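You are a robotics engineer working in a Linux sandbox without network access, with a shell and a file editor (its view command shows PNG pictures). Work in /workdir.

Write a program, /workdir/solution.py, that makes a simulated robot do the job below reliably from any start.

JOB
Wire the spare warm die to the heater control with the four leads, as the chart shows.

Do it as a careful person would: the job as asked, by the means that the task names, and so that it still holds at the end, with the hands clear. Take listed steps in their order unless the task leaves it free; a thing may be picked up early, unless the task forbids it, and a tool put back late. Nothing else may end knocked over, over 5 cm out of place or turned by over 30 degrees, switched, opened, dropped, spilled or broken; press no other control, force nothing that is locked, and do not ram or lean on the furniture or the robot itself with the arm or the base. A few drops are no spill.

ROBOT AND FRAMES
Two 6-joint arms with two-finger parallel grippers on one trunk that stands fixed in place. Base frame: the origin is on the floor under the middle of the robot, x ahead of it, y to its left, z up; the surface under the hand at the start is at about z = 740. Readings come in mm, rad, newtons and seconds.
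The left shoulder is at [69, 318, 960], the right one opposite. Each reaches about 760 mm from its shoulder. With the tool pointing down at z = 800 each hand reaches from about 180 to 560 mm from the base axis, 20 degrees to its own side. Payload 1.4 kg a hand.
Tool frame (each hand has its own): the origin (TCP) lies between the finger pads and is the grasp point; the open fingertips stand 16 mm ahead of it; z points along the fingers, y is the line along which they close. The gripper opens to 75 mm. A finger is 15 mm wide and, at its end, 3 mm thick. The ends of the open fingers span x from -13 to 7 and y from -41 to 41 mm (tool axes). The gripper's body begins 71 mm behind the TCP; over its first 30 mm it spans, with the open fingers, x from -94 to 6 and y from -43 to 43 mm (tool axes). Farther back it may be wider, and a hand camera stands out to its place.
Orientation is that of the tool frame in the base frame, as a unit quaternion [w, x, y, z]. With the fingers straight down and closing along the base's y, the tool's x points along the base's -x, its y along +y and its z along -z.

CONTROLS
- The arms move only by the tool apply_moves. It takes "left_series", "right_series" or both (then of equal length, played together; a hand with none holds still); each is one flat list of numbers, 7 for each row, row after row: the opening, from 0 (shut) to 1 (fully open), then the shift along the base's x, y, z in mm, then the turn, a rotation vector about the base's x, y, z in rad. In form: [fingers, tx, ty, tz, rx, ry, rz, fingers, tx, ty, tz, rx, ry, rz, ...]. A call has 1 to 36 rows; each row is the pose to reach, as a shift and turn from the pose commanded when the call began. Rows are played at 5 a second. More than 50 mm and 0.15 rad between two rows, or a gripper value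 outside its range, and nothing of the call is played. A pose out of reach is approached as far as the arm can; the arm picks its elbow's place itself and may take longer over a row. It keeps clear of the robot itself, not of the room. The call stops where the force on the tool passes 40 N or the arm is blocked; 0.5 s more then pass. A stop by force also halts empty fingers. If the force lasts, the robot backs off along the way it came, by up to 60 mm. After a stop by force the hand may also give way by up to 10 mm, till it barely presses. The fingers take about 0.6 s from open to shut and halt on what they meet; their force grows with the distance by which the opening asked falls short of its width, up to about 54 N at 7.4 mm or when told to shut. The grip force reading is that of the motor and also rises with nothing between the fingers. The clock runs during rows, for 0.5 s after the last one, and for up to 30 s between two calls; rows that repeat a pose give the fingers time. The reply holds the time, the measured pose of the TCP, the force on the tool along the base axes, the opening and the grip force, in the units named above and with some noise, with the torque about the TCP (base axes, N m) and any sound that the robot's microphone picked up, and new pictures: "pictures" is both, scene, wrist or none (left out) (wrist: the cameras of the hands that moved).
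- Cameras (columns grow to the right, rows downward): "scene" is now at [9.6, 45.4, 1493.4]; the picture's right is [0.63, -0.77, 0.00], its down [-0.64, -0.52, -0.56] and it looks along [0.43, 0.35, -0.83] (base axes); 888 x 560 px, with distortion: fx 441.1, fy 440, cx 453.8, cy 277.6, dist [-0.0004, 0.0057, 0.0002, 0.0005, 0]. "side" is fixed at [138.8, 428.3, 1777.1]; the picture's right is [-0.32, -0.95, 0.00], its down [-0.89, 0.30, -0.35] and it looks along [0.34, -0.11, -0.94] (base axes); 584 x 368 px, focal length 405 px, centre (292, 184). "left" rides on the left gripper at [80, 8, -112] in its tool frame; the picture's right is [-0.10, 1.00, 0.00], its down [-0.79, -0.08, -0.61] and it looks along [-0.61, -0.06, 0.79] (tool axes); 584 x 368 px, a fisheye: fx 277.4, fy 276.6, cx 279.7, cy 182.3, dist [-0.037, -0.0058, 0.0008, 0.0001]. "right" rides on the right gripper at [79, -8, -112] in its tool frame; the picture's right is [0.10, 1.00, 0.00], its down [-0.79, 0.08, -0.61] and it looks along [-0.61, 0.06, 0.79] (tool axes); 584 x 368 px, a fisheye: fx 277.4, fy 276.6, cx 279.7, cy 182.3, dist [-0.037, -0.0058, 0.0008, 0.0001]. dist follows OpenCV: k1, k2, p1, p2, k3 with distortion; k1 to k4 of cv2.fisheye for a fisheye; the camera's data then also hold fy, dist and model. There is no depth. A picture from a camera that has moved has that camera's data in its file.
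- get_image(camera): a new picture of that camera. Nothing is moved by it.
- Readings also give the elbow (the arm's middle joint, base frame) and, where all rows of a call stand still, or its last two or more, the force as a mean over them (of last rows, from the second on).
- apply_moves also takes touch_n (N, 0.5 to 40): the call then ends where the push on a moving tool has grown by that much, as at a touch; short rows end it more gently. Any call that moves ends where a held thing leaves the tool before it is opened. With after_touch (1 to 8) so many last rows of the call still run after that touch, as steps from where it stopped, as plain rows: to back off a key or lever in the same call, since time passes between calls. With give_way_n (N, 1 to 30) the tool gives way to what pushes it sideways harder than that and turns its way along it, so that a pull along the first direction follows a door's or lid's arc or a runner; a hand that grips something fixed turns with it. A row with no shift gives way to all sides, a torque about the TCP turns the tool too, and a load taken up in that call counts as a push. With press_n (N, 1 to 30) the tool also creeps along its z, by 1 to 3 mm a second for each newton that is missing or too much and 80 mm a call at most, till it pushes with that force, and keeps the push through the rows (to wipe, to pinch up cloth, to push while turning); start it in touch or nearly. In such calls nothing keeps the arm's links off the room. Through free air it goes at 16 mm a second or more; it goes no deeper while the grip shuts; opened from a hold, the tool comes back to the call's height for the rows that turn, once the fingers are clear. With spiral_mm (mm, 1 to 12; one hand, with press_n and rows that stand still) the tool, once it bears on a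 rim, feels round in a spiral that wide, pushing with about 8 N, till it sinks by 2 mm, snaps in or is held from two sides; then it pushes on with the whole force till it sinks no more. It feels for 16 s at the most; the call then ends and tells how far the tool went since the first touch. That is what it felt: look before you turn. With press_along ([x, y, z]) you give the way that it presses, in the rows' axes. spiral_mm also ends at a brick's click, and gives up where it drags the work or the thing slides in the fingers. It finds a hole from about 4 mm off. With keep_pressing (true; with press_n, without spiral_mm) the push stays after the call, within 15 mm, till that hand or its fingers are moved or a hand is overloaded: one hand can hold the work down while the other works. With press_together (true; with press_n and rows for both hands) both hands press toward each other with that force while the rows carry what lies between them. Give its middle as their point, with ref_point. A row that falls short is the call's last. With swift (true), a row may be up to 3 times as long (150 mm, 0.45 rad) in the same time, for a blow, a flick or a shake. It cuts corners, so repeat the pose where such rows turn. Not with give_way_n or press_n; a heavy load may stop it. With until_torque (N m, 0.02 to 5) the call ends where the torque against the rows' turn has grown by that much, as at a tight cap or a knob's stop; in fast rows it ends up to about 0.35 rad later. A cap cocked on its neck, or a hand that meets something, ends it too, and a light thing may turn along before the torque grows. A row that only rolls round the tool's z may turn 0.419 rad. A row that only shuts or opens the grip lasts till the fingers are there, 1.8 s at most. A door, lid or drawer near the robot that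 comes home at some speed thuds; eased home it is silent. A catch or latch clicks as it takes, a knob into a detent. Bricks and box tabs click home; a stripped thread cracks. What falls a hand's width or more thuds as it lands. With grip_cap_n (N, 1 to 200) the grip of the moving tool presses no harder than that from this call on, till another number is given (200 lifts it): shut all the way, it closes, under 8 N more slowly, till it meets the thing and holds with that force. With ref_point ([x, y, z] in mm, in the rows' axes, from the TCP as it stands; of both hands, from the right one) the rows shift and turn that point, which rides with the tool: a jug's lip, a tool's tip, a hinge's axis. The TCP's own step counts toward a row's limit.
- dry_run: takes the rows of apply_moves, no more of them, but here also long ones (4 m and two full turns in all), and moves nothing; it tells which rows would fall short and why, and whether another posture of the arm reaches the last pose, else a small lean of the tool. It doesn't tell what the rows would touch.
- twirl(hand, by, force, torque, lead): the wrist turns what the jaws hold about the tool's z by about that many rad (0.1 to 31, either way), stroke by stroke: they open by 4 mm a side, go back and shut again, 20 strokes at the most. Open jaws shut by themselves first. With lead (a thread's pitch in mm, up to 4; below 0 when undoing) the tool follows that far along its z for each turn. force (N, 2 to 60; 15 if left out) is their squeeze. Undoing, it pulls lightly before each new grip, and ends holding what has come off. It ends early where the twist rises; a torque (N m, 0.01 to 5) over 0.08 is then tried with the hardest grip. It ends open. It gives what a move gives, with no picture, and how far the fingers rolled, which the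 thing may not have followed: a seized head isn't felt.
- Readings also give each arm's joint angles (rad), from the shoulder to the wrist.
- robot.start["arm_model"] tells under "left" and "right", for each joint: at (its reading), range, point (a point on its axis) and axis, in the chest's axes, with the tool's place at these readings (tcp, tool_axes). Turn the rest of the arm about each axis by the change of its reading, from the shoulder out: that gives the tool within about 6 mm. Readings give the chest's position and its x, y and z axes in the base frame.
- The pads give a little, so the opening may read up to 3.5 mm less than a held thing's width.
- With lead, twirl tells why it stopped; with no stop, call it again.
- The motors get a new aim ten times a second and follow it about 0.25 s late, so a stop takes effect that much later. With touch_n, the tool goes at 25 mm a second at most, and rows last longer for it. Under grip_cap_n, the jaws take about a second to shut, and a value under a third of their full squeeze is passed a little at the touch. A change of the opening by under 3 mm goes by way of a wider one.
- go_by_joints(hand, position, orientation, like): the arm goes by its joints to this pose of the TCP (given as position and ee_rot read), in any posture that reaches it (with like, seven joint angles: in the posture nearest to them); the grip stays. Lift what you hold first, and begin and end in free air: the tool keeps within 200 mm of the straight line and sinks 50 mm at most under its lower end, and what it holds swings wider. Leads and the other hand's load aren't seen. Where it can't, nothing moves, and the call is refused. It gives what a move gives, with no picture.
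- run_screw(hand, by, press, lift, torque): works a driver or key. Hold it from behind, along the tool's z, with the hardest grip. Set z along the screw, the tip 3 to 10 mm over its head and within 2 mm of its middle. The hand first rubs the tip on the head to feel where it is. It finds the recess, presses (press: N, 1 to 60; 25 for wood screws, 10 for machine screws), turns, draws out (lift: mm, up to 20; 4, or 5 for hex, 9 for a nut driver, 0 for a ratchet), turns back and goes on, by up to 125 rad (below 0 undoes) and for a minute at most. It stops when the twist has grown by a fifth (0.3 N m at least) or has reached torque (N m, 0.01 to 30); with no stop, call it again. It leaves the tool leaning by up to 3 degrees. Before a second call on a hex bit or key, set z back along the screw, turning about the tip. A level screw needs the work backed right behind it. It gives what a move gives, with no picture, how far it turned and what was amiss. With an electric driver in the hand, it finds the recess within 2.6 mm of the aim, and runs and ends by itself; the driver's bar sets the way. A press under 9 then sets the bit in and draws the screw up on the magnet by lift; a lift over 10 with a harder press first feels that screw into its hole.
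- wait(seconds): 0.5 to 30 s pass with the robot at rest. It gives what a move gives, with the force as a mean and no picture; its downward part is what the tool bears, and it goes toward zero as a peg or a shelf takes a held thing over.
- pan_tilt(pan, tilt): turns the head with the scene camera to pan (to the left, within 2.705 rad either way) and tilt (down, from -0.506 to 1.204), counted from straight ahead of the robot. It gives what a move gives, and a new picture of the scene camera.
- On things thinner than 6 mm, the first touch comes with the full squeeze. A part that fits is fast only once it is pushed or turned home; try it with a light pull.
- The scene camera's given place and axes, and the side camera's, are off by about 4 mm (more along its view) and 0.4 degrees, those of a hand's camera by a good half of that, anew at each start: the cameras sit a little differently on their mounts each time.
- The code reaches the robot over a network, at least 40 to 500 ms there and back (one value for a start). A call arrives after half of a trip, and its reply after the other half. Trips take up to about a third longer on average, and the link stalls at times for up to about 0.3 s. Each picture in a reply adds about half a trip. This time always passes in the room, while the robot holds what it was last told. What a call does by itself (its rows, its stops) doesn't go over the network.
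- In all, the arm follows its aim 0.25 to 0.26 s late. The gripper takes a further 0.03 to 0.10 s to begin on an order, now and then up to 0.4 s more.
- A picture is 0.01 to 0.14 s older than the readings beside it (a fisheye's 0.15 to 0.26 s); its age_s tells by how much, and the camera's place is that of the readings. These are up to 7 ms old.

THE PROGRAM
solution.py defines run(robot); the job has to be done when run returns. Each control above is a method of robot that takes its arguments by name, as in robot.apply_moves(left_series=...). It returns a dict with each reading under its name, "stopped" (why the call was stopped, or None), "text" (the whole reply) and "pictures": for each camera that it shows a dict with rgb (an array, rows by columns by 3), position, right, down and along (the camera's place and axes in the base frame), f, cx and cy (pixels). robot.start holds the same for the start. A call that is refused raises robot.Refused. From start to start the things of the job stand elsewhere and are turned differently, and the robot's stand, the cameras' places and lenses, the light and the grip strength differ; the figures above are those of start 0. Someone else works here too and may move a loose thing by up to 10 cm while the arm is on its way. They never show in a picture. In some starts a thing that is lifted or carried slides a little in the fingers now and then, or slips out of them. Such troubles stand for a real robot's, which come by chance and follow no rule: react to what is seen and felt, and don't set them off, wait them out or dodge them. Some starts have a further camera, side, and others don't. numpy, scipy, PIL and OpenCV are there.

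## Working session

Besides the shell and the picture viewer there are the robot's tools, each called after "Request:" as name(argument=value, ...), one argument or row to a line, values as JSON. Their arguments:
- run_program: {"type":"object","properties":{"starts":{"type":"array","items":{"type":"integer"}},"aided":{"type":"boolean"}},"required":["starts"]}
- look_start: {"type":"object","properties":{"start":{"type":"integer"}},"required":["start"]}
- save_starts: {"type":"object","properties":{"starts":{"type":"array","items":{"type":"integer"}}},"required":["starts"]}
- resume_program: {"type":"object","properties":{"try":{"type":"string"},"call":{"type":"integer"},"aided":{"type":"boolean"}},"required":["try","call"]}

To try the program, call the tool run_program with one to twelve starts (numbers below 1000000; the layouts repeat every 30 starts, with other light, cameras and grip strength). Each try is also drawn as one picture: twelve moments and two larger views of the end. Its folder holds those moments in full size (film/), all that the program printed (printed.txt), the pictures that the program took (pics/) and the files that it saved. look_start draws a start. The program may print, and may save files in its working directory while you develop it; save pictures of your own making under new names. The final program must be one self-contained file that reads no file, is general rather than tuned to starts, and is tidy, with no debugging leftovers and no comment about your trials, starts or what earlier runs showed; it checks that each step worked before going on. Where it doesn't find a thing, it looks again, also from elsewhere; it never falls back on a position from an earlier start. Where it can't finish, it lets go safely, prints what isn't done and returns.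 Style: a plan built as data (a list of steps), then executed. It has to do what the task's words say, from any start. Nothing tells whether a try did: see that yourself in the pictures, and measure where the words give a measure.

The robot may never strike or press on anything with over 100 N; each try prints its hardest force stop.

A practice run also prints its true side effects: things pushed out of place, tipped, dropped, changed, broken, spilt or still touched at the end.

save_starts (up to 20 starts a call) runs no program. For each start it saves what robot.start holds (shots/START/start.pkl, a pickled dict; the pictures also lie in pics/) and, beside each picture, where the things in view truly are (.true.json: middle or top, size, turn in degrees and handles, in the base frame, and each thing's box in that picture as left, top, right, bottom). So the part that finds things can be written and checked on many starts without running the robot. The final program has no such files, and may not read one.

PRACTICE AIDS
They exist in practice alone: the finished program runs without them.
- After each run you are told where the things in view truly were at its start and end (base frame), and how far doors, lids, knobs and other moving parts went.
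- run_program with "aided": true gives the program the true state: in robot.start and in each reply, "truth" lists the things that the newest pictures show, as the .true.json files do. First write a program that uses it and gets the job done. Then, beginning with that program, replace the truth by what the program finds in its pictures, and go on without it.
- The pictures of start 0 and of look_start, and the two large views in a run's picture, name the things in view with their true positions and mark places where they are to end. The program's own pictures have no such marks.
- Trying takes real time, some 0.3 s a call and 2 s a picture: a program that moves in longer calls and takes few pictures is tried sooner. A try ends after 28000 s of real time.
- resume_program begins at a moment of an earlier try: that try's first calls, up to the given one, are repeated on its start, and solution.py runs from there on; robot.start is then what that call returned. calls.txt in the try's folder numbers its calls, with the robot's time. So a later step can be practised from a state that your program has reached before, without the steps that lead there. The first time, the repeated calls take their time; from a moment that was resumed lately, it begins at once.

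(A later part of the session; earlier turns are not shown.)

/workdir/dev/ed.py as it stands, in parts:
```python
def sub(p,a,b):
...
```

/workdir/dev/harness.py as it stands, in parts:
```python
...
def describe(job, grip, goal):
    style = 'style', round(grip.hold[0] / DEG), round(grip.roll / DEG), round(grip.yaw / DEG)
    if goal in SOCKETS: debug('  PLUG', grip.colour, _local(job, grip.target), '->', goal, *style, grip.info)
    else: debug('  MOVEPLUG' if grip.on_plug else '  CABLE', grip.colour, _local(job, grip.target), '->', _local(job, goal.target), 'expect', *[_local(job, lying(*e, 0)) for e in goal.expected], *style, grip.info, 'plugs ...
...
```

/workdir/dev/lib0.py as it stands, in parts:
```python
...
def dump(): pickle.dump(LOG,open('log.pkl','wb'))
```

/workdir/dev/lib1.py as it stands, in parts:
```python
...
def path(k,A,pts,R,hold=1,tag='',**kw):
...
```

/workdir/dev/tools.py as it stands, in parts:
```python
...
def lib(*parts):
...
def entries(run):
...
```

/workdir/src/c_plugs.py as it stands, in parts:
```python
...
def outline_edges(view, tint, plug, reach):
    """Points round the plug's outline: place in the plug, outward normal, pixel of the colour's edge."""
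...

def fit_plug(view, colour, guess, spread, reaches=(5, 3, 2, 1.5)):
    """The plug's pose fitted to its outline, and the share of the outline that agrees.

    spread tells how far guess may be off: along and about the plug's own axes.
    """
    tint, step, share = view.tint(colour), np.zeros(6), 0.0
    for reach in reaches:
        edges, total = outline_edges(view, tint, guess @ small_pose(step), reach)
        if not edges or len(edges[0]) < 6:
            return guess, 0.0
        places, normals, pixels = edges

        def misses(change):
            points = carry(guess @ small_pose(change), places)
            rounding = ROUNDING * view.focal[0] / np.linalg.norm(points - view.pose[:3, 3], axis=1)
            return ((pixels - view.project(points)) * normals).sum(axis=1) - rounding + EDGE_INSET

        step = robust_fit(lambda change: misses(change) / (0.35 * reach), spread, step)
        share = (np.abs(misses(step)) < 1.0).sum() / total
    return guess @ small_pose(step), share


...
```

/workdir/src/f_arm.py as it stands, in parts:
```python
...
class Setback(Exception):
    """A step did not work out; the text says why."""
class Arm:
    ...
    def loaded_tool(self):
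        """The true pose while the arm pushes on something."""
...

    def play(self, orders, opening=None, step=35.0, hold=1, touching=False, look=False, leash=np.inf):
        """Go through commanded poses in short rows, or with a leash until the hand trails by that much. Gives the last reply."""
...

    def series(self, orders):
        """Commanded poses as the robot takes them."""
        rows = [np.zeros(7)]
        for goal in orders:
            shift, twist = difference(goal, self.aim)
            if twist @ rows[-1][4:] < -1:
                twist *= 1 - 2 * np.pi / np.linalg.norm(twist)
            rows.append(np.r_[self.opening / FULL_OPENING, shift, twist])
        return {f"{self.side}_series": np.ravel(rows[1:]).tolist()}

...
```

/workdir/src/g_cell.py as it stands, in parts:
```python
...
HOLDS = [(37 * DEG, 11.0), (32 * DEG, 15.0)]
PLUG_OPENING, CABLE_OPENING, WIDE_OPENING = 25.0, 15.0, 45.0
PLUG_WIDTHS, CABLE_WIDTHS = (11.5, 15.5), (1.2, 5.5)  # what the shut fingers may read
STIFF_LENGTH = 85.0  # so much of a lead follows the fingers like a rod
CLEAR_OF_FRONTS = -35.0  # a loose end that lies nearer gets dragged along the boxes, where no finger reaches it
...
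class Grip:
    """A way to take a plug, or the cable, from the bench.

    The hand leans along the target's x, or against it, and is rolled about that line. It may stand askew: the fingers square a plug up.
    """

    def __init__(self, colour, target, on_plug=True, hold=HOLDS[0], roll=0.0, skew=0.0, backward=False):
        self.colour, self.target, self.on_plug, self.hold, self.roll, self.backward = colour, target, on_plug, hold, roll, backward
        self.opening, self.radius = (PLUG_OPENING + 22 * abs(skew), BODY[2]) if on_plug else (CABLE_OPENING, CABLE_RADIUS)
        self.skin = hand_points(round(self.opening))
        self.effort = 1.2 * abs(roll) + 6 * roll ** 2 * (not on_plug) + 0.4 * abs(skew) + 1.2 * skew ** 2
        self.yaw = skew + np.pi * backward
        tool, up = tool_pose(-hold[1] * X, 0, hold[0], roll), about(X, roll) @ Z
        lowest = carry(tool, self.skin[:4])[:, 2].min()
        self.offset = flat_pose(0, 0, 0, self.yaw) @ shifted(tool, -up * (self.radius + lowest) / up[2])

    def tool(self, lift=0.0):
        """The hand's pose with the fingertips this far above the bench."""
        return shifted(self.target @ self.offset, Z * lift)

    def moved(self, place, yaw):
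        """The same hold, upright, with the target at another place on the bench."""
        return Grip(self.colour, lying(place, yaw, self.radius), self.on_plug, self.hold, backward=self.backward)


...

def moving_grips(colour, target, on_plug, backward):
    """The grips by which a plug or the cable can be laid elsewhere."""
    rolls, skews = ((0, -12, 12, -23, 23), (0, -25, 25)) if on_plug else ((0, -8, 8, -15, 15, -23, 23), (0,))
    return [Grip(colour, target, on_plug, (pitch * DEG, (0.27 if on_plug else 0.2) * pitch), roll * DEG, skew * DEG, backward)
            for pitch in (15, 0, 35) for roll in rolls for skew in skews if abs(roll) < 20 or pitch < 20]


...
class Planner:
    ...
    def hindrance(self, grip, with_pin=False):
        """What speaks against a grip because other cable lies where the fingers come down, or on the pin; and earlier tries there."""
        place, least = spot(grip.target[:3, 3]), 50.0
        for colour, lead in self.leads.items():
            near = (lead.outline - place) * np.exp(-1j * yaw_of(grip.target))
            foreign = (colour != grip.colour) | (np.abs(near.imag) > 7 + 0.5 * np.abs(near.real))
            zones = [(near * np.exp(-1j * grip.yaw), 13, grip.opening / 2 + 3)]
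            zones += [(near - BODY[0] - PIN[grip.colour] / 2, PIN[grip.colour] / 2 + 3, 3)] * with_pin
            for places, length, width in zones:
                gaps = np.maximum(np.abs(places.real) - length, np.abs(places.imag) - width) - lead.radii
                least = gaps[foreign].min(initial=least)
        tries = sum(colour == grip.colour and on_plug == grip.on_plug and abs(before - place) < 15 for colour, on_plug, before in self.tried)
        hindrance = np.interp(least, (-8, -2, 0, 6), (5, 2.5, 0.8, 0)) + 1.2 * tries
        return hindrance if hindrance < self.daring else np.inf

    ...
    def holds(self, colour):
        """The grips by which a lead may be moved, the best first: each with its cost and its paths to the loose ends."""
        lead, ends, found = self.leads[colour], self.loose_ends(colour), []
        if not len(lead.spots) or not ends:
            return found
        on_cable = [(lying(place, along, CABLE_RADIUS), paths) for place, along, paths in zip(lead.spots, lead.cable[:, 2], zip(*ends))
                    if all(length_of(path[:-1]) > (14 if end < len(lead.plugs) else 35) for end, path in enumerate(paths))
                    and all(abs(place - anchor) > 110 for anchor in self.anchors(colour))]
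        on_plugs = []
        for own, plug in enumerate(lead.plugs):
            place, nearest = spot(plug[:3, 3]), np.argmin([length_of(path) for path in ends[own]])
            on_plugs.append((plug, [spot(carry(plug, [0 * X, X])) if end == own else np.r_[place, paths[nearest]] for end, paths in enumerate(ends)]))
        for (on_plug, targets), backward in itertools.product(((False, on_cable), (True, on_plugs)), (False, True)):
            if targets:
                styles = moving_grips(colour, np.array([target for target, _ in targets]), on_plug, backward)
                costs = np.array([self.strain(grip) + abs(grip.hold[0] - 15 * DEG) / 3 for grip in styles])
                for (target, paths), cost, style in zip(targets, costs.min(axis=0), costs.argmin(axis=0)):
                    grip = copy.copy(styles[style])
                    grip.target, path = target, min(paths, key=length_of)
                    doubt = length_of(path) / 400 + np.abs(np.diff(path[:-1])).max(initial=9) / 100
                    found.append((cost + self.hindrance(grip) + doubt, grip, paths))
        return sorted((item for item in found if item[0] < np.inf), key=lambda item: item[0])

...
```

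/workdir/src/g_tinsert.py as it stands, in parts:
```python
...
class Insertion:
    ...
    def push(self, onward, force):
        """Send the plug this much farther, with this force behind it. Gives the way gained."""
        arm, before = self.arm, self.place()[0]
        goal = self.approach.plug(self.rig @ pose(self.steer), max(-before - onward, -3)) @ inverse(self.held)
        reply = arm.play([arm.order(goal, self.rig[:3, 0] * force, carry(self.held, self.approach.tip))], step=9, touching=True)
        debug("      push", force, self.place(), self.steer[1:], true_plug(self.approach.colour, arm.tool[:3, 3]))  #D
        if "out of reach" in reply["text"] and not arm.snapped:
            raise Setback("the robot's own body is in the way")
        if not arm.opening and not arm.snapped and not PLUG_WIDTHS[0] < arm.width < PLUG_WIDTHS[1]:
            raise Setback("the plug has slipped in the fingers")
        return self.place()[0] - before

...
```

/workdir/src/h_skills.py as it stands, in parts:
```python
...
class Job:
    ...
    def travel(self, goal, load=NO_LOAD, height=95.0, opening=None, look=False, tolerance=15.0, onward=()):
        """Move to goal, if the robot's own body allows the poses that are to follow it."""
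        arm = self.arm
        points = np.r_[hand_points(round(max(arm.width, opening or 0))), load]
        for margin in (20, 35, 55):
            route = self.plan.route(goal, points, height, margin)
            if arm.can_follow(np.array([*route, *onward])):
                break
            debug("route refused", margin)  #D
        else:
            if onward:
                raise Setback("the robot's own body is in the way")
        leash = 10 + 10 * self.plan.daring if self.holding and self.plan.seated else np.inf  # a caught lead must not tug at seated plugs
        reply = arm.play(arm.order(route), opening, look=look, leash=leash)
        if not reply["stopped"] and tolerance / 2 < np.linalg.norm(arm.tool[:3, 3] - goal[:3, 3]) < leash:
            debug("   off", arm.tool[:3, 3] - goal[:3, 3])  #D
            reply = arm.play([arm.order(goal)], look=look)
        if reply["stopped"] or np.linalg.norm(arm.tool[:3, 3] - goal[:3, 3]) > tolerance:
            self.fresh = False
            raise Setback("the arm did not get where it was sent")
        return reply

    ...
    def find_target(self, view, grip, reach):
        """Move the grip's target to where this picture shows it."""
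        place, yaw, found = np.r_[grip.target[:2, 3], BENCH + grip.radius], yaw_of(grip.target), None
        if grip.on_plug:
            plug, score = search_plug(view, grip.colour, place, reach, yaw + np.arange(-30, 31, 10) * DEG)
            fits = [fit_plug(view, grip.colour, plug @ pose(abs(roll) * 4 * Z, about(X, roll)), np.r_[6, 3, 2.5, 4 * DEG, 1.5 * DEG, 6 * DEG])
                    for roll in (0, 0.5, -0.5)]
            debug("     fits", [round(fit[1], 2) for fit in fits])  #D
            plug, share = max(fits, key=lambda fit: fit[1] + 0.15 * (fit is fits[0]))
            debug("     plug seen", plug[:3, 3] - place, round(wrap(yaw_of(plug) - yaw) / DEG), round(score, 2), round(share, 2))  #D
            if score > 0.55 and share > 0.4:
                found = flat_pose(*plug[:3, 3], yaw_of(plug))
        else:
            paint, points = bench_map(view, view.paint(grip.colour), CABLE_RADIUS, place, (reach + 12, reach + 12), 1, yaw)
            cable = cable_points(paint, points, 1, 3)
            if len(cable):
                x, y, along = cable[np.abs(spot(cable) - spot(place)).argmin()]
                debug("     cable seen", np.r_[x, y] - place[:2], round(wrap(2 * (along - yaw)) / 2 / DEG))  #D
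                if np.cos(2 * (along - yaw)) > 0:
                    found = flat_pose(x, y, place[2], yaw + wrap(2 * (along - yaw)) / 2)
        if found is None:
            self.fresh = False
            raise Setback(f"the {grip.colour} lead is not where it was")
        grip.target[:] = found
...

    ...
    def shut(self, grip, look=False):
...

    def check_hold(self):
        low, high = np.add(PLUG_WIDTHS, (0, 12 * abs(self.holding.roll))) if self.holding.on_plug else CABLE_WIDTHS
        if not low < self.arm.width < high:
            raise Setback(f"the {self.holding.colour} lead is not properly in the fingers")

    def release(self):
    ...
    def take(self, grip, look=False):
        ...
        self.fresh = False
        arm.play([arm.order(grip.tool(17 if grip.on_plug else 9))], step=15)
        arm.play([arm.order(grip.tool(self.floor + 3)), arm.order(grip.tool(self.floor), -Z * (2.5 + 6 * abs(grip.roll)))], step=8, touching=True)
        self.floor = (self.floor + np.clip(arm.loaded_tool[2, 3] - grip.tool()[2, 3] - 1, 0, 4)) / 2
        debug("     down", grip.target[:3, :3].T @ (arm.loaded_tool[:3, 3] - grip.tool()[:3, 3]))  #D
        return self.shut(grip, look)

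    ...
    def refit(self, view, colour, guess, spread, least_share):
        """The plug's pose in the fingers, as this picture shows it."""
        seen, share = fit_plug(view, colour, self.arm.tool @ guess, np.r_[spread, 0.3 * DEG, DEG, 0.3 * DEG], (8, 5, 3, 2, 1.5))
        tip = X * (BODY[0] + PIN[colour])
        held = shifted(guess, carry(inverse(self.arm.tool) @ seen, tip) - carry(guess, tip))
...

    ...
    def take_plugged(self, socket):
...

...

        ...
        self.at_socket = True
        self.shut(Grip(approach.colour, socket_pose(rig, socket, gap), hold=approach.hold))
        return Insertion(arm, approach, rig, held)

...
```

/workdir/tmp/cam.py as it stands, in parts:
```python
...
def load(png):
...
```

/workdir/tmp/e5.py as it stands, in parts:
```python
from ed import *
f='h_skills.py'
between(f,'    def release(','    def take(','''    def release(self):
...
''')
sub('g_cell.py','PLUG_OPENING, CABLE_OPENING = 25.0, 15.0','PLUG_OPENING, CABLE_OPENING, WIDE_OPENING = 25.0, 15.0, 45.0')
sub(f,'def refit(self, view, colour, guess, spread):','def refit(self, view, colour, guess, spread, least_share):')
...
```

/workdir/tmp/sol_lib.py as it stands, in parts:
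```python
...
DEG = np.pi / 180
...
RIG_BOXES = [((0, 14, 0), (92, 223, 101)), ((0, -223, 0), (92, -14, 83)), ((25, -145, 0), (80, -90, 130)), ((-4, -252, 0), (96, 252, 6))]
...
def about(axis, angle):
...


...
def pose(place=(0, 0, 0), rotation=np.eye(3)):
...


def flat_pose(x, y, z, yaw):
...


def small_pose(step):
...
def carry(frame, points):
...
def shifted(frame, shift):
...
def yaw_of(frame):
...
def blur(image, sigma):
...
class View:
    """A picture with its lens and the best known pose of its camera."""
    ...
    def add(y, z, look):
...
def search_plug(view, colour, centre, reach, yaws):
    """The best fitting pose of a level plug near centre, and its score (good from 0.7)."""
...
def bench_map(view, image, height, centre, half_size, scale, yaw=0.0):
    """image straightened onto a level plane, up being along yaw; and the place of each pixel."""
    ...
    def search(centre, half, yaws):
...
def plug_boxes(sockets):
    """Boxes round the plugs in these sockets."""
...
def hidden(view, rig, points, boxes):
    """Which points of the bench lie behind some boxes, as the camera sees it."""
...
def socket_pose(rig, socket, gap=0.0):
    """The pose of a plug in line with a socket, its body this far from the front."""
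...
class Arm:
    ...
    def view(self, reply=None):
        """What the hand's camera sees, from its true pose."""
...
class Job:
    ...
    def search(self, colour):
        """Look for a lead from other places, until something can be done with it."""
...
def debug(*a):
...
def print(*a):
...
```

View /workdir/tmp/a.png

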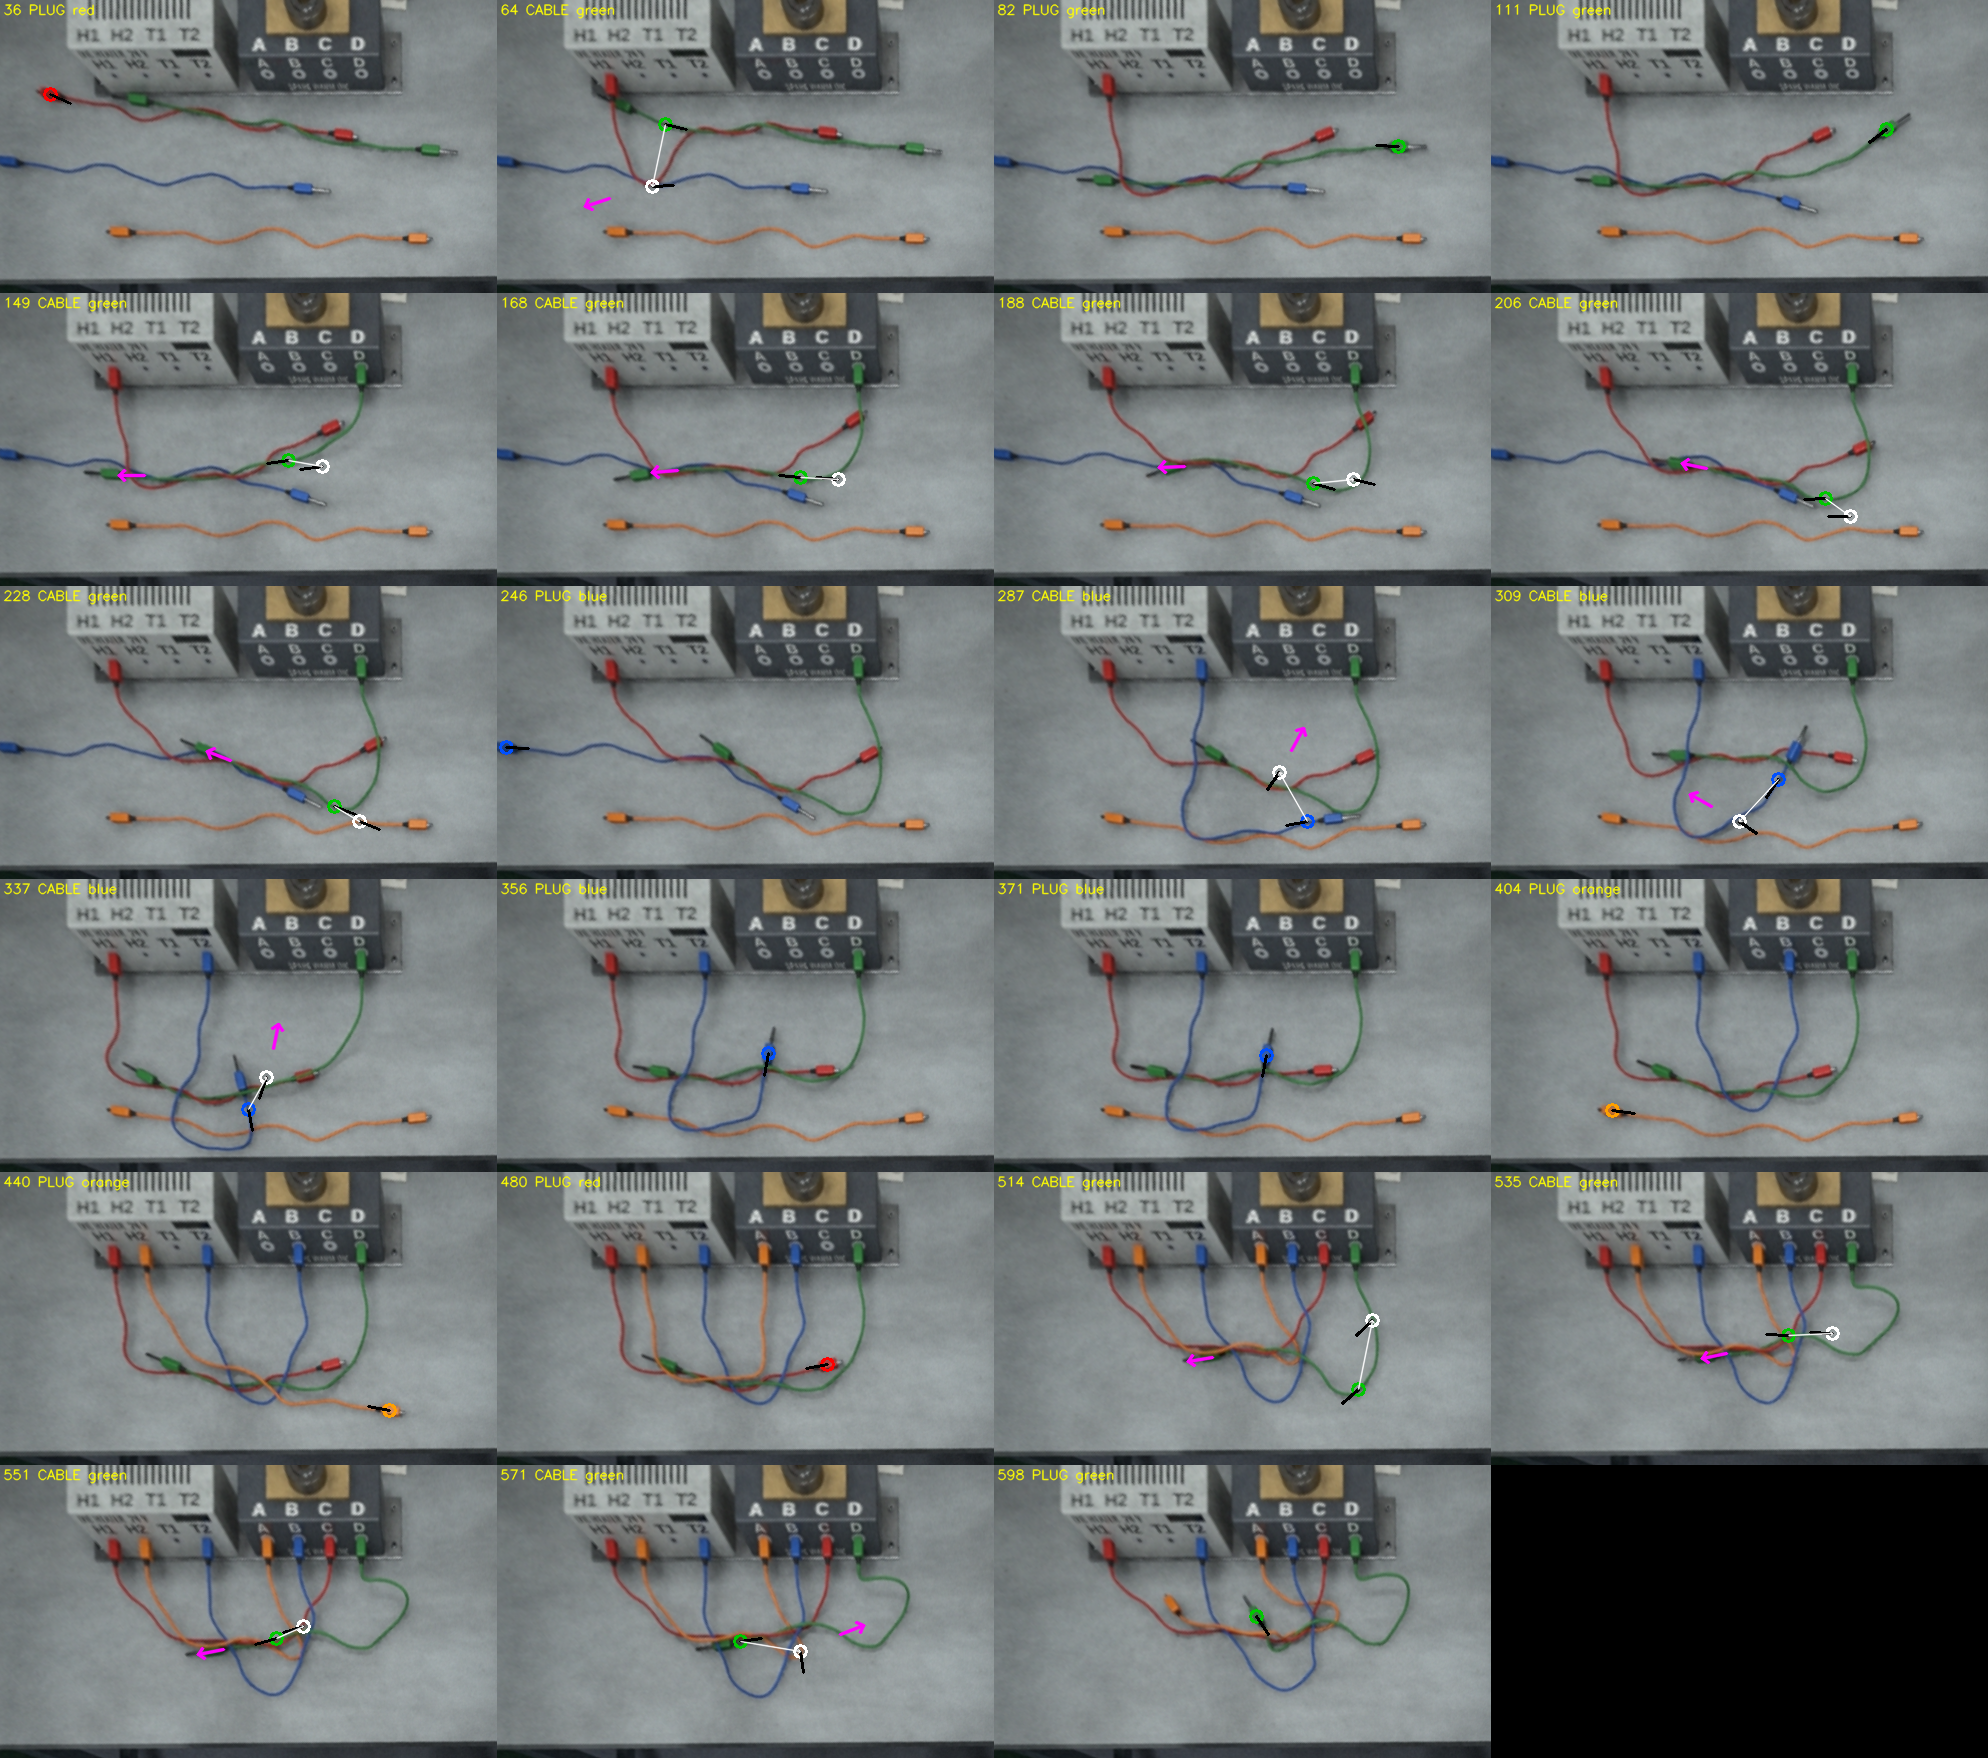

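```bash
cd /workdir; cat > tmp/s1.py <<'E'
import re,glob
rows=[]
for f in sorted(glob.glob('/workdir/runs/03*/debug.txt')+glob.glob('/workdir/runs/029*/debug.txt')):
    fits=[];kind=None;cab=[]
    for l in open(f):
        m=re.search(r'\]\s+(PLUG|CABLE|MOVEPLUG) (\w+)',l)
        if m: kind=m.group(1); fits=[]; info=l
        m=re.search(r'fits (\[.*\])',l)
        if m: fits.append(eval(m.group(1)))
        m=re.search(r'\[(\d+)\]\s+shut (\S+)',l)
        if m and kind:
            w=float(m.group(2))
            if kind=='CABLE': cab.append(w)
            elif abs(w-13)>0.6 or any(max(x[1:])>x[0] for x in fits): print(f.split('/')[3],m.group(1),kind,w,fits)
            kind=None
    print('   cable',cab)
E
python3 tmp/s1.py; python3 tmp/w1.py 031_start100 orange 575 592 | cut -c1-160
```

```text
029_start15 389 MOVEPLUG 13.2 [[0.95, 0.95, 0.95], [0.94, 0.94, 0.96]]
029_start15 437 MOVEPLUG 12.8 [[0.96, 0.98, 0.95], [0.9, 0.98, 0.94]]
029_start15 460 MOVEPLUG 13.2 [[0.96, 1.0, 0.95], [0.94, 0.96, 0.96]]
029_start15 539 MOVEPLUG 13.2 [[0.81, 0.78, 0.8], [0.67, 0.59, 0.77]]
   cable [2.8, 2.8, 2.4, 2.4, 2.8, 3.2, 2.8, 2.8]
029_start16 59 PLUG 13.3 [[0.95, 0.95, 0.95], [0.93, 0.95, 0.93]]
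029_start16 126 MOVEPLUG 12.9 [[1.0, 1.0, 1.0], [0.98, 1.0, 1.0]]
029_start16 229 MOVEPLUG 14.4 [[1.0, 0.89, 1.0], [1.0, 0.88, 0.98]]
029_start16 249 MOVEPLUG 13.3 [[0.86, 0.98, 0.9], [0.78, 0.91, 0.87]]
029_start16 273 MOVEPLUG 13.3 [[0.9, 0.9, 0.88], [0.84, 0.96, 0.86]]
029_start16 317 MOVEPLUG 13.3 [[0.86, 0.95, 0.86], [0.86, 0.87, 0.86]]
029_start16 339 MOVEPLUG 13.3 [[0.87, 0.95, 0.81], [0.79, 0.89, 0.8]]
029_start16 463 MOVEPLUG 13.3 [[0.96, 0.98, 1.0], [0.96, 0.98, 0.96]]
029_start16 482 PLUG 13.3 [[0.98, 0.98, 1.0], [1.0, 1.0, 0.95]]
029_start16 606 MOVEPLUG 12.9 [[0.91, 0.93, 0.86], [0.86, 0.91, 0.87]]
029_start16 631 MOVEPLUG 0.0 [[0.81, 0.81, 0.85], [0.67, 0.75, 0.78]]
   cable [2.3, 3.1, 2.3, 2.7, 3.1, 2.3, 3.1, 3.1]
029_start19 40 PLUG 13.1 [[0.96, 0.86, 0.98], [0.93, 0.83, 0.76]]
029_start19 203 PLUG 13.1 [[1.0, 1.0, 1.0], [0.98, 0.98, 1.0]]
029_start19 330 PLUG 13.1 [[0.95, 1.0, 0.86], [0.98, 0.9, 0.8]]
029_start19 396 PLUG 13.1 [[1.0, 1.0, 0.88], [0.94, 0.96, 0.78]]
   cable [2.1, 2.8, 2.3, 3.0]
029_start25 116 MOVEPLUG 13.3 [[1.0, 1.0, 0.98], [0.96, 1.0, 0.96]]
029_start25 141 PLUG 13.3 [[0.97, 0.95, 0.98], [1.0, 0.8, 1.0]]
   cable [0.7, 2.7, 3.1, 2.7, 2.7, 3.1, 2.4]
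030_start25 245 PLUG 13.3 [[0.81, 0.72, 0.65], [0.74, 0.78, 0.62]]
   cable [2.4, 3.4, 2.7, 2.4]
031_start100 363 PLUG 13.0 [[0.88, 0.9, 0.79], [0.72, 0.77, 0.72]]
031_start100 605 PLUG 13.0 [[0.66, 0.64, 0.53], [0.6, 0.5, 0.68]]
031_start100 737 MOVEPLUG 13.0 [[0.65, 0.53, 0.6], [0.28, 0.34, 0.46]]
031_start100 889 MOVEPLUG 13.0 [[0.8, 0.8, 0.84], [0.6, 0.61, 0.65]]
   cable [3.0, 2.5, 2.8, 1.8, 2.8, 2.5, 2.8, 2.5, 2.5, 2.8, 0.0, 4.5, 4.0, 2.0, 2.8, 1.5, 2.2, 2.5, 2.2, 2.0, 2.0, 2.5, 2.5]
031_start101 147 PLUG 12.9 [[0.68, 0.69, 0.62], [0.56, 0.65, 0.56]]
031_start101 164 PLUG 13.2 [[0.8, 0.72, 0.71], [0.78, 0.69, 0.8]]
031_start101 209 PLUG 12.9 [[0.98, 0.88, 1.0], [0.98, 0.98, 0.89]]
   cable [0.0, 2.5, 2.5, 2.0, 2.8, 2.5]
031_start96 60 MOVEPLUG 14.8 [[0.98, 0.93, 0.95], [0.88, 0.88, 0.94]]
031_start96 355 PLUG 13.0 [[0.95, 0.98, 0.95], [1.0, 0.93, 0.91]]
   cable []
031_start97 45 MOVEPLUG 12.9 [[0.98, 0.98, 1.0], [1.0, 0.96, 0.96]]
031_start97 80 PLUG 12.9 [[0.98, 1.0, 0.8], [0.9, 0.88, 0.8]]
031_start97 176 PLUG 12.9 [[0.97, 0.98, 0.95], [0.98, 0.93, 0.93]]
031_start97 233 PLUG 17.9 [[0.79, 0.93, 1.0], [0.71, 0.77, 0.95]]
031_start97 248 PLUG 17.9 [[0.82, 0.93, 1.0], [0.6, 0.84, 1.0]]
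031_start97 569 PLUG 12.9 [[0.6, 0.64, 0.64], [0.52, 0.34, 0.58]]
   cable [2.3, 2.3, 2.7, 2.3, 2.7, 2.3, 2.3, 3.0, 4.2, 3.0, 2.7, 4.6, 3.0, 2.7, 2.7, 2.7, 3.0, 0.0, 2.7, 2.7, 2.7, 5.7, 2.7]
031_start98 90 PLUG 12.8 [[0.98, 1.0, 0.93], [0.95, 0.95, 0.82]]
031_start98 298 PLUG 13.2 [[0.95, 0.98, 0.95], [0.69, 0.68, 0.63]]
031_start98 325 PLUG 13.2 [[0.96, 0.93, 0.72], [0.48, 0.82, 0.56]]
031_start98 408 PLUG 13.2 [[0.94, 1.0, 0.82], [0.96, 0.61, 0.82]]
   cable [1.2, 0.0, 2.4, 2.8, 2.4, 2.4, 2.8, 2.8]
031_start99 217 PLUG 18.1 [[0.91, 0.98, 0.93], [0.64, 0.47, 0.68]]
031_start99 233 PLUG 2.7 [[0.89, 0.96, 0.95], [0.55, 0.45, 0.51]]
031_start99 267 PLUG 18.2 [[0.84, 0.98, 0.93], [0.7, 1.0, 1.0]]
031_start99 283 PLUG 18.2 [[0.82, 0.98, 0.95], [0.65, 1.0, 1.0]]
031_start99 535 PLUG 12.7 [[0.77, 0.95, 0.95], [0.7, 0.98, 0.93]]
   cable [2.5, 2.5, 3.0, 2.5, 2.3]
575 tcp [-122.   10.   34.] yaw 100 w 15.2 5 []
576 tcp [-122.    9.   24.] yaw 97 w 15.2 2 []
577 tcp [-120.   11.   19.] yaw 97 w 15.5 4 []
578 tcp [-118.   11.   20.] yaw 98 w 4.0 5 []
580 tcp [-122.    8.   41.] yaw 94 w 3.8 3 []
581 tcp [-122.   -3.   43.] yaw 84 w 3.2 3 []
582 tcp [-122.  -11.   43.] yaw 74 w 3.0 3 []
583 tcp [-122.  -18.   44.] yaw 65 w 3.0 3 []
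584 tcp [-121.  -25.   44.] yaw 55 w 2.8 3 []
585 tcp [-120.  -30.   45.] yaw 45 w 2.8 3 []
586 tcp [-120.  -35.   45.] yaw 35 w 2.5 3 []
587 tcp [-116.  -37.   47.] yaw 25 w 2.5 3 []
588 tcp [-114.  -40.   48.] yaw 14 w 2.2 3 []
589 tcp [-111.  -42.   32.] yaw 11 w 2.2 3 []
590 tcp [-140. -100.   22.] yaw 6 w 2.0 3 [([-56.0, 76.0, 17.0], 51)]
591 tcp [-140.  -99.   20.] yaw 7 w 2.2 3 [([-55.0, 77.0, 16.0], 52)]
592 tcp [-141. -100.   19.] yaw 7 w 15.5 3 [([-53.0, 84.0, 16.0], 56)]
```

```bash
cd /workdir; cat dev/tools.py | head -40; cat > tmp/s2.py <<'E'
import sys; sys.path.insert(0,'/workdir/dev')
from tools import *
from multiprocessing import Pool
S=lib(); DEG=S.DEG
def one(run):
    out=[]
    for n,tag,d in entries(run):
        if tag=='pan_tilt': view=S.View(d[1]['pictures']['scene']); truth=d[1].get('truth')
        if tag=='survey' and truth:
            rig,_,seated,_,wiring=d
            area=S.carry(rig,(-40,0,0)),(585,265),0.5,S.yaw_of(rig)
            _,points=S.bench_map(view,view.grey,4,*area)
            seen=~S.hidden(view,rig,points,S.RIG_BOXES[:3]+[S.CHART_BOX])
            for c in wiring:
                so=seated&set(wiring[c])
                if len(so)==2: continue
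                paint=S.bench_map(view,view.paint(c),4,*area)[0]*seen*~S.hidden(view,rig,points,S.plug_boxes(so))
                thick=S.blur(paint,2.5)
                tops=np.argwhere((thick>0.4)&(thick==cv2.dilate(thick,np.ones((15,15)))))
                tops=sorted(tops,key=lambda t:-thick[t[0],t[1]])[:6]
                T=[np.array(t['centre'],float) for t in truth if t['name']==c+' plug' and t['centre'][2]<775]
                got=[0]*len(T)
                for r,k in tops:
                    p,s=S.search_plug(view,c,np.r_[points[r,k,:2],747],7.5,np.arange(0,360,15)*DEG)
                    dd=[np.linalg.norm(p[:2,3]-t[:2]) for t in T]
                    ok=bool(dd) and min(dd)<24
                    if ok: got[int(np.argmin(dd))]=1
                    out.append((run,n,c,'T' if ok else 'F',round(float(s),2),round(float(thick[r,k]),2),T[int(np.argmin(dd))][2] if ok else 0))
                for g,t in zip(got,T):
                    if not g: out.append((run,n,c,'M',0,0,t[2]))
    return out
runs=['029_start15','029_start16','029_start19','029_start25']+['031_start%d'%k for k in range(96,102)]
with Pool(4) as p: R=sum(p.map(one,runs),[])
pickle.dump(R,open('/workdir/tmp/s2.pkl','wb'))
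E
nproc; time python3 tmp/s2.py; python3 - <<'E'
import pickle,numpy as np
R=pickle.load(open('/workdir/tmp/s2.pkl','rb'))
b=[0,.5,.6,.7,.8,.9,1,2]
for lo,hi in((.55,2),(.4,.55)):
  for k in 'TF': print(k,lo,np.histogram([r[4] for r in R if r[3]==k and lo<r[5]<=hi],b)[0])
print('missed',sum(r[3]=='M' for r in R))
E
```

```text
import glob, json, pickle, sys, os
import numpy as np, cv2
np.set_printoptions(precision=2, suppress=True, linewidth=170)
def lib(*parts):
    fs=sorted(glob.glob('/workdir/src/*.py'))
    if parts: fs=[f for f in fs if os.path.basename(f)[0] in parts]
    src=''.join(open(f).read() for f in fs+['/workdir/dev/harness.py']); open('/workdir/tmp/sol_lib.py','w').write(src)
    sys.path.insert(0,'/workdir/tmp'); import sol_lib; return sol_lib
def start(s): return pickle.load(open(f'/workdir/shots/{s}/start.pkl','rb'))
def truth_of(s):
    th={}
    for f in glob.glob(f'/workdir/shots/{s}/pics/*.true.json'):
        for t in json.load(open(f))['things']: th[(t['name'],tuple(t['centre']))]=t
    return list(th.values())
def true_plugs(S,things):
    """colour -> list of body poses (flat), from the truth"""
    out={}
    for c in S.PIN:
        lead=[t for t in things if t['name']==c+' lead']; out[c]=[]
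        for t in things:
            if t['name']==c+' plug' and lead:
                p=np.array(t['centre']); e=np.array(lead[0]['corners']); e=e[np.argmin(np.linalg.norm(e-p,axis=1))]
                d=p-e; d[2]=0; d/=np.linalg.norm(d)+1e-9; p=p+d*(1 if S.PIN[c]==10 else -9)
                out[c].append(S.flat_pose(*p,np.arctan2(d[1],d[0])))
    return out
def draw_plug(S,im,view,plug,colour,k=1,off=(0,0),c=(0,255,255)):
    import itertools
    P=S.carry(plug,np.array(list(itertools.product((-1,1),repeat=3)))*S.BODY); uv=(view.project(P)-off+.5)*k-.5
    for i in range(8):
        for b in (1,2,4):
            if i&b==0: cv2.line(im,tuple((uv[i]*16).astype(int)),tuple((uv[i|b]*16).astype(int)),c,1,cv2.LINE_AA,4)
    uv=(view.project(S.carry(plug,[[14,0,0],[14+S.PIN[colour],0,0],[-14,0,0],[-26,0,0]]))-off+.5)*k-.5
    for a in (0,2): cv2.line(im,tuple((uv[a]*16).astype(int)),tuple((uv[a+1]*16).astype(int)),(255,0,255),1,cv2.LINE_AA,4)
def crop_plug(S,view,plug,colour,r=40,k=4,more=()):
    u,v=view.project(plug[:3,3]).round().astype(int)
    im=cv2.getRectSubPix(view.rgb,(2*r+1,2*r+1),(float(u),float(v)))[:,:,::-1]; im=cv2.resize(im,None,fx=k,fy=k,interpolation=cv2.INTER_CUBIC)
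    draw_plug(S,im,view,plug,colour,k,(u-r,v-r))
    for m in more: draw_plug(S,im,view,m,colour,k,(u-r,v-r),(255,255,255))
    return im[::-1,::-1].copy() if view.fisheye else im
def sheet(ims,cols,name='/workdir/tmp/a.png'):
2
T 0.55 [  0   1   5   4  19  23 801]
F 0.55 [  0  59 277  87  42  19   4]
T 0.4 [0 0 1 3 0 0 0]
F 0.4 [  15  564 1028  142   18    1    0]
missed 17
real	0m56.470s
user	1m41.869s
sys	0m1.983s
```

```bash
cd /workdir; rm -rf tmp/src_v4; cp -r src tmp/src_v4; cat > tmp/e1.py <<'E'
from ed import *
f='g_cell.py'
sub(f,'''PLUG_WIDTHS, CABLE_WIDTHS = (11.5, 15.5), (1.2, 5.5)  # what the shut fingers may read
''','''PLUG_WIDTHS, DIAGONAL_WIDTH, CABLE_WIDTHS = (11.5, 15.5), 19.5, (1.0, 3.8)  # what the shut fingers may read
OVER_CABLES = 6.0  # with the fingertips that high, a plug can be taken from between cables
''')
sub(f,'''    The hand leans along the target's x, or against it, and is rolled about that line. It may stand askew: the fingers square a plug up.
    """

    def __init__(self, colour, target, on_plug=True, hold=HOLDS[0], roll=0.0, skew=0.0, backward=False):
        self.colour, self.target, self.on_plug, self.hold, self.roll, self.backward = colour, target, on_plug, hold, roll, backward
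''','''    The hand leans along the target's x, or against it, and is rolled about that line. It may stand askew: the fingers square a plug up.
    The fingertips come down to the bench, or stay above it by rise.
    """

    def __init__(self, colour, target, on_plug=True, hold=HOLDS[0], roll=0.0, skew=0.0, backward=False, rise=0.0):
        self.colour, self.target, self.on_plug, self.hold, self.roll, self.backward = colour, target, on_plug, hold, roll, backward
        self.rise, self.on_edge = rise, False  # a twisted cable may stand its plug on edge
''')
sub(f,"+ 0.4 * abs(skew) + 1.2 * skew ** 2\n","+ 0.4 * abs(skew) + 1.2 * skew ** 2 + rise / 20\n")
sub(f,"self.offset = flat_pose(0, 0, 0, self.yaw)","self.offset = flat_pose(0, 0, rise, self.yaw)")
sub(f,"self.on_plug, self.hold, backward=self.backward)","self.on_plug, self.hold, backward=self.backward, rise=self.rise)")
sub(f,'''def moving_grips(colour, target, on_plug, backward):
    """The grips by which a plug or the cable can be laid elsewhere."""
    rolls, skews = ((0, -12, 12, -23, 23), (0, -25, 25)) if on_plug else ((0, -8, 8, -15, 15, -23, 23), (0,))
    return [Grip(colour, target, on_plug, (pitch * DEG, (0.27 if on_plug else 0.2) * pitch), roll * DEG, skew * DEG, backward)
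            for pitch in (15, 0, 35) for roll in rolls for skew in skews if abs(roll) < 20 or pitch < 20]
''','''def moving_grips(colour, target, on_plug, backward, rise=0.0):
    """The grips by which a plug or the cable can be laid elsewhere."""
    rolls, skews = ((0, -10, 10, -23, 23), (0, -25, 25)) if on_plug else ((0, -8, 8, -15, 15, -23, 23), (0,))
    return [Grip(colour, target, on_plug, (pitch * DEG, (0.27 if on_plug else 0.2) * pitch), roll * DEG, skew * DEG, backward, rise)
            for pitch in (15, 0, 35) for roll in rolls for skew in skews if abs(roll) < 20 or pitch < 20 and not rise]
''')
sub(f,"zones = [(near * np.exp(-1j * grip.yaw), 13, grip.opening / 2 + 3)]","zones = [(near * np.exp(-1j * grip.yaw), 13, np.where(2 * lead.radii < grip.rise, 3, grip.opening / 2 + 3))]")
sub(f,'''        for (on_plug, targets), backward in itertools.product(((False, on_cable), (True, on_plugs)), (False, True)):
            if targets:
                styles = moving_grips(colour, np.array([target for target, _ in targets]), on_plug, backward)
''','''        kinds = (False, on_cable, 0), (True, on_plugs, 0), (True, on_plugs, OVER_CABLES)
        for (on_plug, targets, rise), backward in itertools.product(kinds, (False, True)):
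            if targets:
                styles = moving_grips(colour, np.array([target for target, _ in targets]), on_plug, backward, rise)
''')
f='h_skills.py'
sub(f,'''leash = 10 + 10 * self.plan.daring if''','''leash = min(10 + 10 * self.plan.daring, 45) if''')
sub(f,'''reply = arm.play([arm.order(goal)], look=look)
''','''reply = arm.play([arm.order(goal)], look=look, leash=leash)
''')
sub(f,'''            plug, share = max(fits, key=lambda fit: fit[1] + 0.15 * (fit is fits[0]))
''','''            plug, share = max(fits, key=lambda fit: fit[1] + 0.15 * (fit is fits[0]))
            grip.on_edge |= max(fit[1] for fit in fits) > fits[0][1] + 0.04
''')
sub(f,'''        low, high = np.add(PLUG_WIDTHS, (0, 12 * abs(self.holding.roll))) if self.holding.on_plug else CABLE_WIDTHS
        if not low < self.arm.width < high:
            raise Setback(f"the {self.holding.colour} lead is not properly in the fingers")
''','''        grip = self.holding
        low, high = np.add(PLUG_WIDTHS, (0, 12 * abs(grip.roll))) if grip.on_plug else CABLE_WIDTHS
        if not low < self.arm.width < max(high, DIAGONAL_WIDTH * grip.on_edge):
            raise Setback(f"the {grip.colour} lead is not properly in the fingers")
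''')
sub(f,'''        arm.play([arm.order(grip.tool(17 if grip.on_plug else 9))], step=15)
        arm.play([arm.order(grip.tool(self.floor + 3)), arm.order(grip.tool(self.floor), -Z * (2.5 + 6 * abs(grip.roll)))], step=8, touching=True)
        self.floor = (self.floor + np.clip(arm.loaded_tool[2, 3] - grip.tool()[2, 3] - 1, 0, 4)) / 2
''','''        arm.play([arm.order(grip.tool((17 if grip.on_plug else 9) - grip.rise))], step=15)
        if grip.rise:
            arm.settle(grip.tool(self.floor))
        else:
            arm.play([arm.order(grip.tool(self.floor + 3)), arm.order(grip.tool(self.floor), -Z * (2.5 + 6 * abs(grip.roll)))], step=8, touching=True)
            self.floor = (self.floor + np.clip(arm.loaded_tool[2, 3] - grip.tool()[2, 3] - 1, 0, 4)) / 2
''')
sub(f,'''        seen, share = fit_plug(view, colour, self.arm.tool @ guess, np.r_[spread, 0.3 * DEG, DEG, 0.3 * DEG], (8, 5, 3, 2, 1.5))
''','''        rolled = pose(rotation=about(X, np.pi / 4 * (self.arm.width > PLUG_WIDTHS[1] + 1)))
        seen, share = fit_plug(view, colour, self.arm.tool @ guess, np.r_[spread, 0.3 * DEG, DEG, 0.3 * DEG], (8, 5, 3, 2, 1.5), rolled)
''')
sub(f,'''        self.shut(Grip(approach.colour, socket_pose(rig, socket, gap), hold=approach.hold))
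''','''        grip = Grip(approach.colour, socket_pose(rig, socket, gap), hold=approach.hold)
        grip.on_edge = True
        self.shut(grip)
''')
sub('g_tinsert.py',"not PLUG_WIDTHS[0] < arm.width < PLUG_WIDTHS[1]:","not PLUG_WIDTHS[0] < arm.width < DIAGONAL_WIDTH:")
sub('f_arm.py','''    def series(self, orders):''','''    def settle(self, goal):
        """Go to a true pose nearby, making up for the joints' friction."""
        order = self.order(goal)
        for _ in range(3):
            self.play([order], step=8, touching=True)
            miss = goal[:3, 3] - self.tool[:3, 3]
            debug("     settle", miss)  #D
            if abs(miss[2]) < 0.8 and np.linalg.norm(miss) < 2.5:
                break
            order = shifted(order, 0.8 * np.clip(miss, -3, 3))

    def series(self, orders):''')
f='c_plugs.py'
sub(f,'''def fit_plug(view, colour, guess, spread, reaches=(5, 3, 2, 1.5)):
    """The plug's pose fitted to its outline, and the share of the outline that agrees.

    spread tells how far guess may be off: along and about the plug's own axes.
    """''','''def fit_plug(view, colour, guess, spread, reaches=(5, 3, 2, 1.5), body=np.eye(4)):
    """The plug's pose fitted to its outline, and the share of the outline that agrees.

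    spread tells how far guess may be off: along and about the plug's own axes. body tells how the body is turned against these.
    """''')
sub(f,"outline_edges(view, tint, guess @ small_pose(step), reach)","outline_edges(view, tint, guess @ small_pose(step) @ body, reach)")
sub(f,"points = carry(guess @ small_pose(change), places)","points = carry(guess @ small_pose(change) @ body, places)")
E
PYTHONPATH=dev python3 tmp/e1.py; sed -i "s/round(grip.yaw \/ DEG)$/round(grip.yaw \/ DEG), 'HIGH' * (grip.rise > 0)/" dev/harness.py; dev/mk.sh; cat dev/replan.py | head -40; cat dev/x5.py
```

```text
built
"""replan.py run n:colour ...: what the present planner would do at logged surveys"""
import sys,time,re; sys.path.insert(0,'/workdir/dev')
from tools import *
S=lib(); DEG=S.DEG; ims=[]; k=.62; half=(400,235); cx=-85
C={'red':(0,0,255),'orange':(0,160,255),'green':(0,200,0),'blue':(255,80,0)}
args=sys.argv[1:]; jobs=[]
for a in args:
    if ':' in a: jobs[-1][1].append((int(a.split(':')[0]),[c for c in C if c[0]==a.split(':')[1]][0]))
    else: jobs.append((a,[]))
for run,want in jobs:
    p=None
    for n,t,d in entries(run):
        if n>max(want)[0]: break
        if t=='start': st=d
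        if t=='pan_tilt': view=S.View(d[1]['pictures']['scene'])
        if t=='survey' and any(n==w[0] for w in want):
            if p is None:
                arm=S.Arm(Fake(st),'left'); arm.errors=d[1]; p=S.Planner(arm,d[0],WIRING); p.approaches={s:p.best_approach(c,s) for c in WIRING for s in WIRING[c]}
            p.seated=d[2]; p.leads=S.find_leads(view,p.rig,{c:d[2]&set(WIRING[c]) for c in WIRING})
            for c in [w[1] for w in want if w[0]==n]:
                t0=time.time(); m=p.next_move(c)
                im,_=S.bench_map(view,view.rgb,4,S.carry(p.rig,(cx,0,0)),half,k,S.yaw_of(p.rig)); im=im[:,:,::-1].copy()
                def px(z): l=p.local(z); return int((half[0]-l.imag)*k),int((half[1]-l.real+cx)*k)
                def hand(g,col): z=S.spot(g.target[:3,3]); cv2.circle(im,px(z),6,col,2); cv2.line(im,px(z),px(z-35*np.exp(1j*(S.yaw_of(g.target)+g.yaw))),(0,0,0),2); return z
                txt='none'
                if m:
                    g,to=m; z=hand(g,C[c]); txt=f"{'PLUG '+to if isinstance(to,str) else 'MOVE' if g.on_plug else 'CABLE'} p{g.hold[0]/DEG:.0f} r{g.roll/DEG:.0f} s{g.yaw/DEG:.0f} {g.info}"
                    if not isinstance(to,str):
                        w=hand(to,(255,255,255)); cv2.arrowedLine(im,px(z),px(w),(255,255,255),1,cv2.LINE_AA,tipLength=.05)
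                        for e,h in to.expected: cv2.arrowedLine(im,px(e),px(e+40*np.exp(1j*h)),(255,0,255),2,cv2.LINE_AA,tipLength=.3)
                ims.append(label(im,f'{n} {c[0]} {txt} {time.time()-t0:.0f}s'))
sheet(ims,3)
LOUD = False; CAP = 300
def run(robot):
    job = restore(robot, '029_start25', 497)
    job.plan.tried = []
    execute(robot, [("red", job.connect, ("red", 9))] * 2 + [("let go", job.let_go, ()), ("take the hand away", job.park, ())])
    print(job.plan.seated, job.unsure)
```

```bash
cd /workdir; sed -i "s/s{g.yaw\/DEG:.0f} {g.info}/s{g.yaw\/DEG:.0f} {'HIGH'*(g.rise>0)} {g.info[:2]}/; s/p.seated=d\[2\];/p.daring=1.6; p.seated=d[2];/" dev/replan.py; python3 dev/replan.py 031_start100 64:r 149:g 168:g 206:g 246:g 287:b 309:b 337:b 440:g 514:g 551:g 571:g
```

```text
(no output)
```

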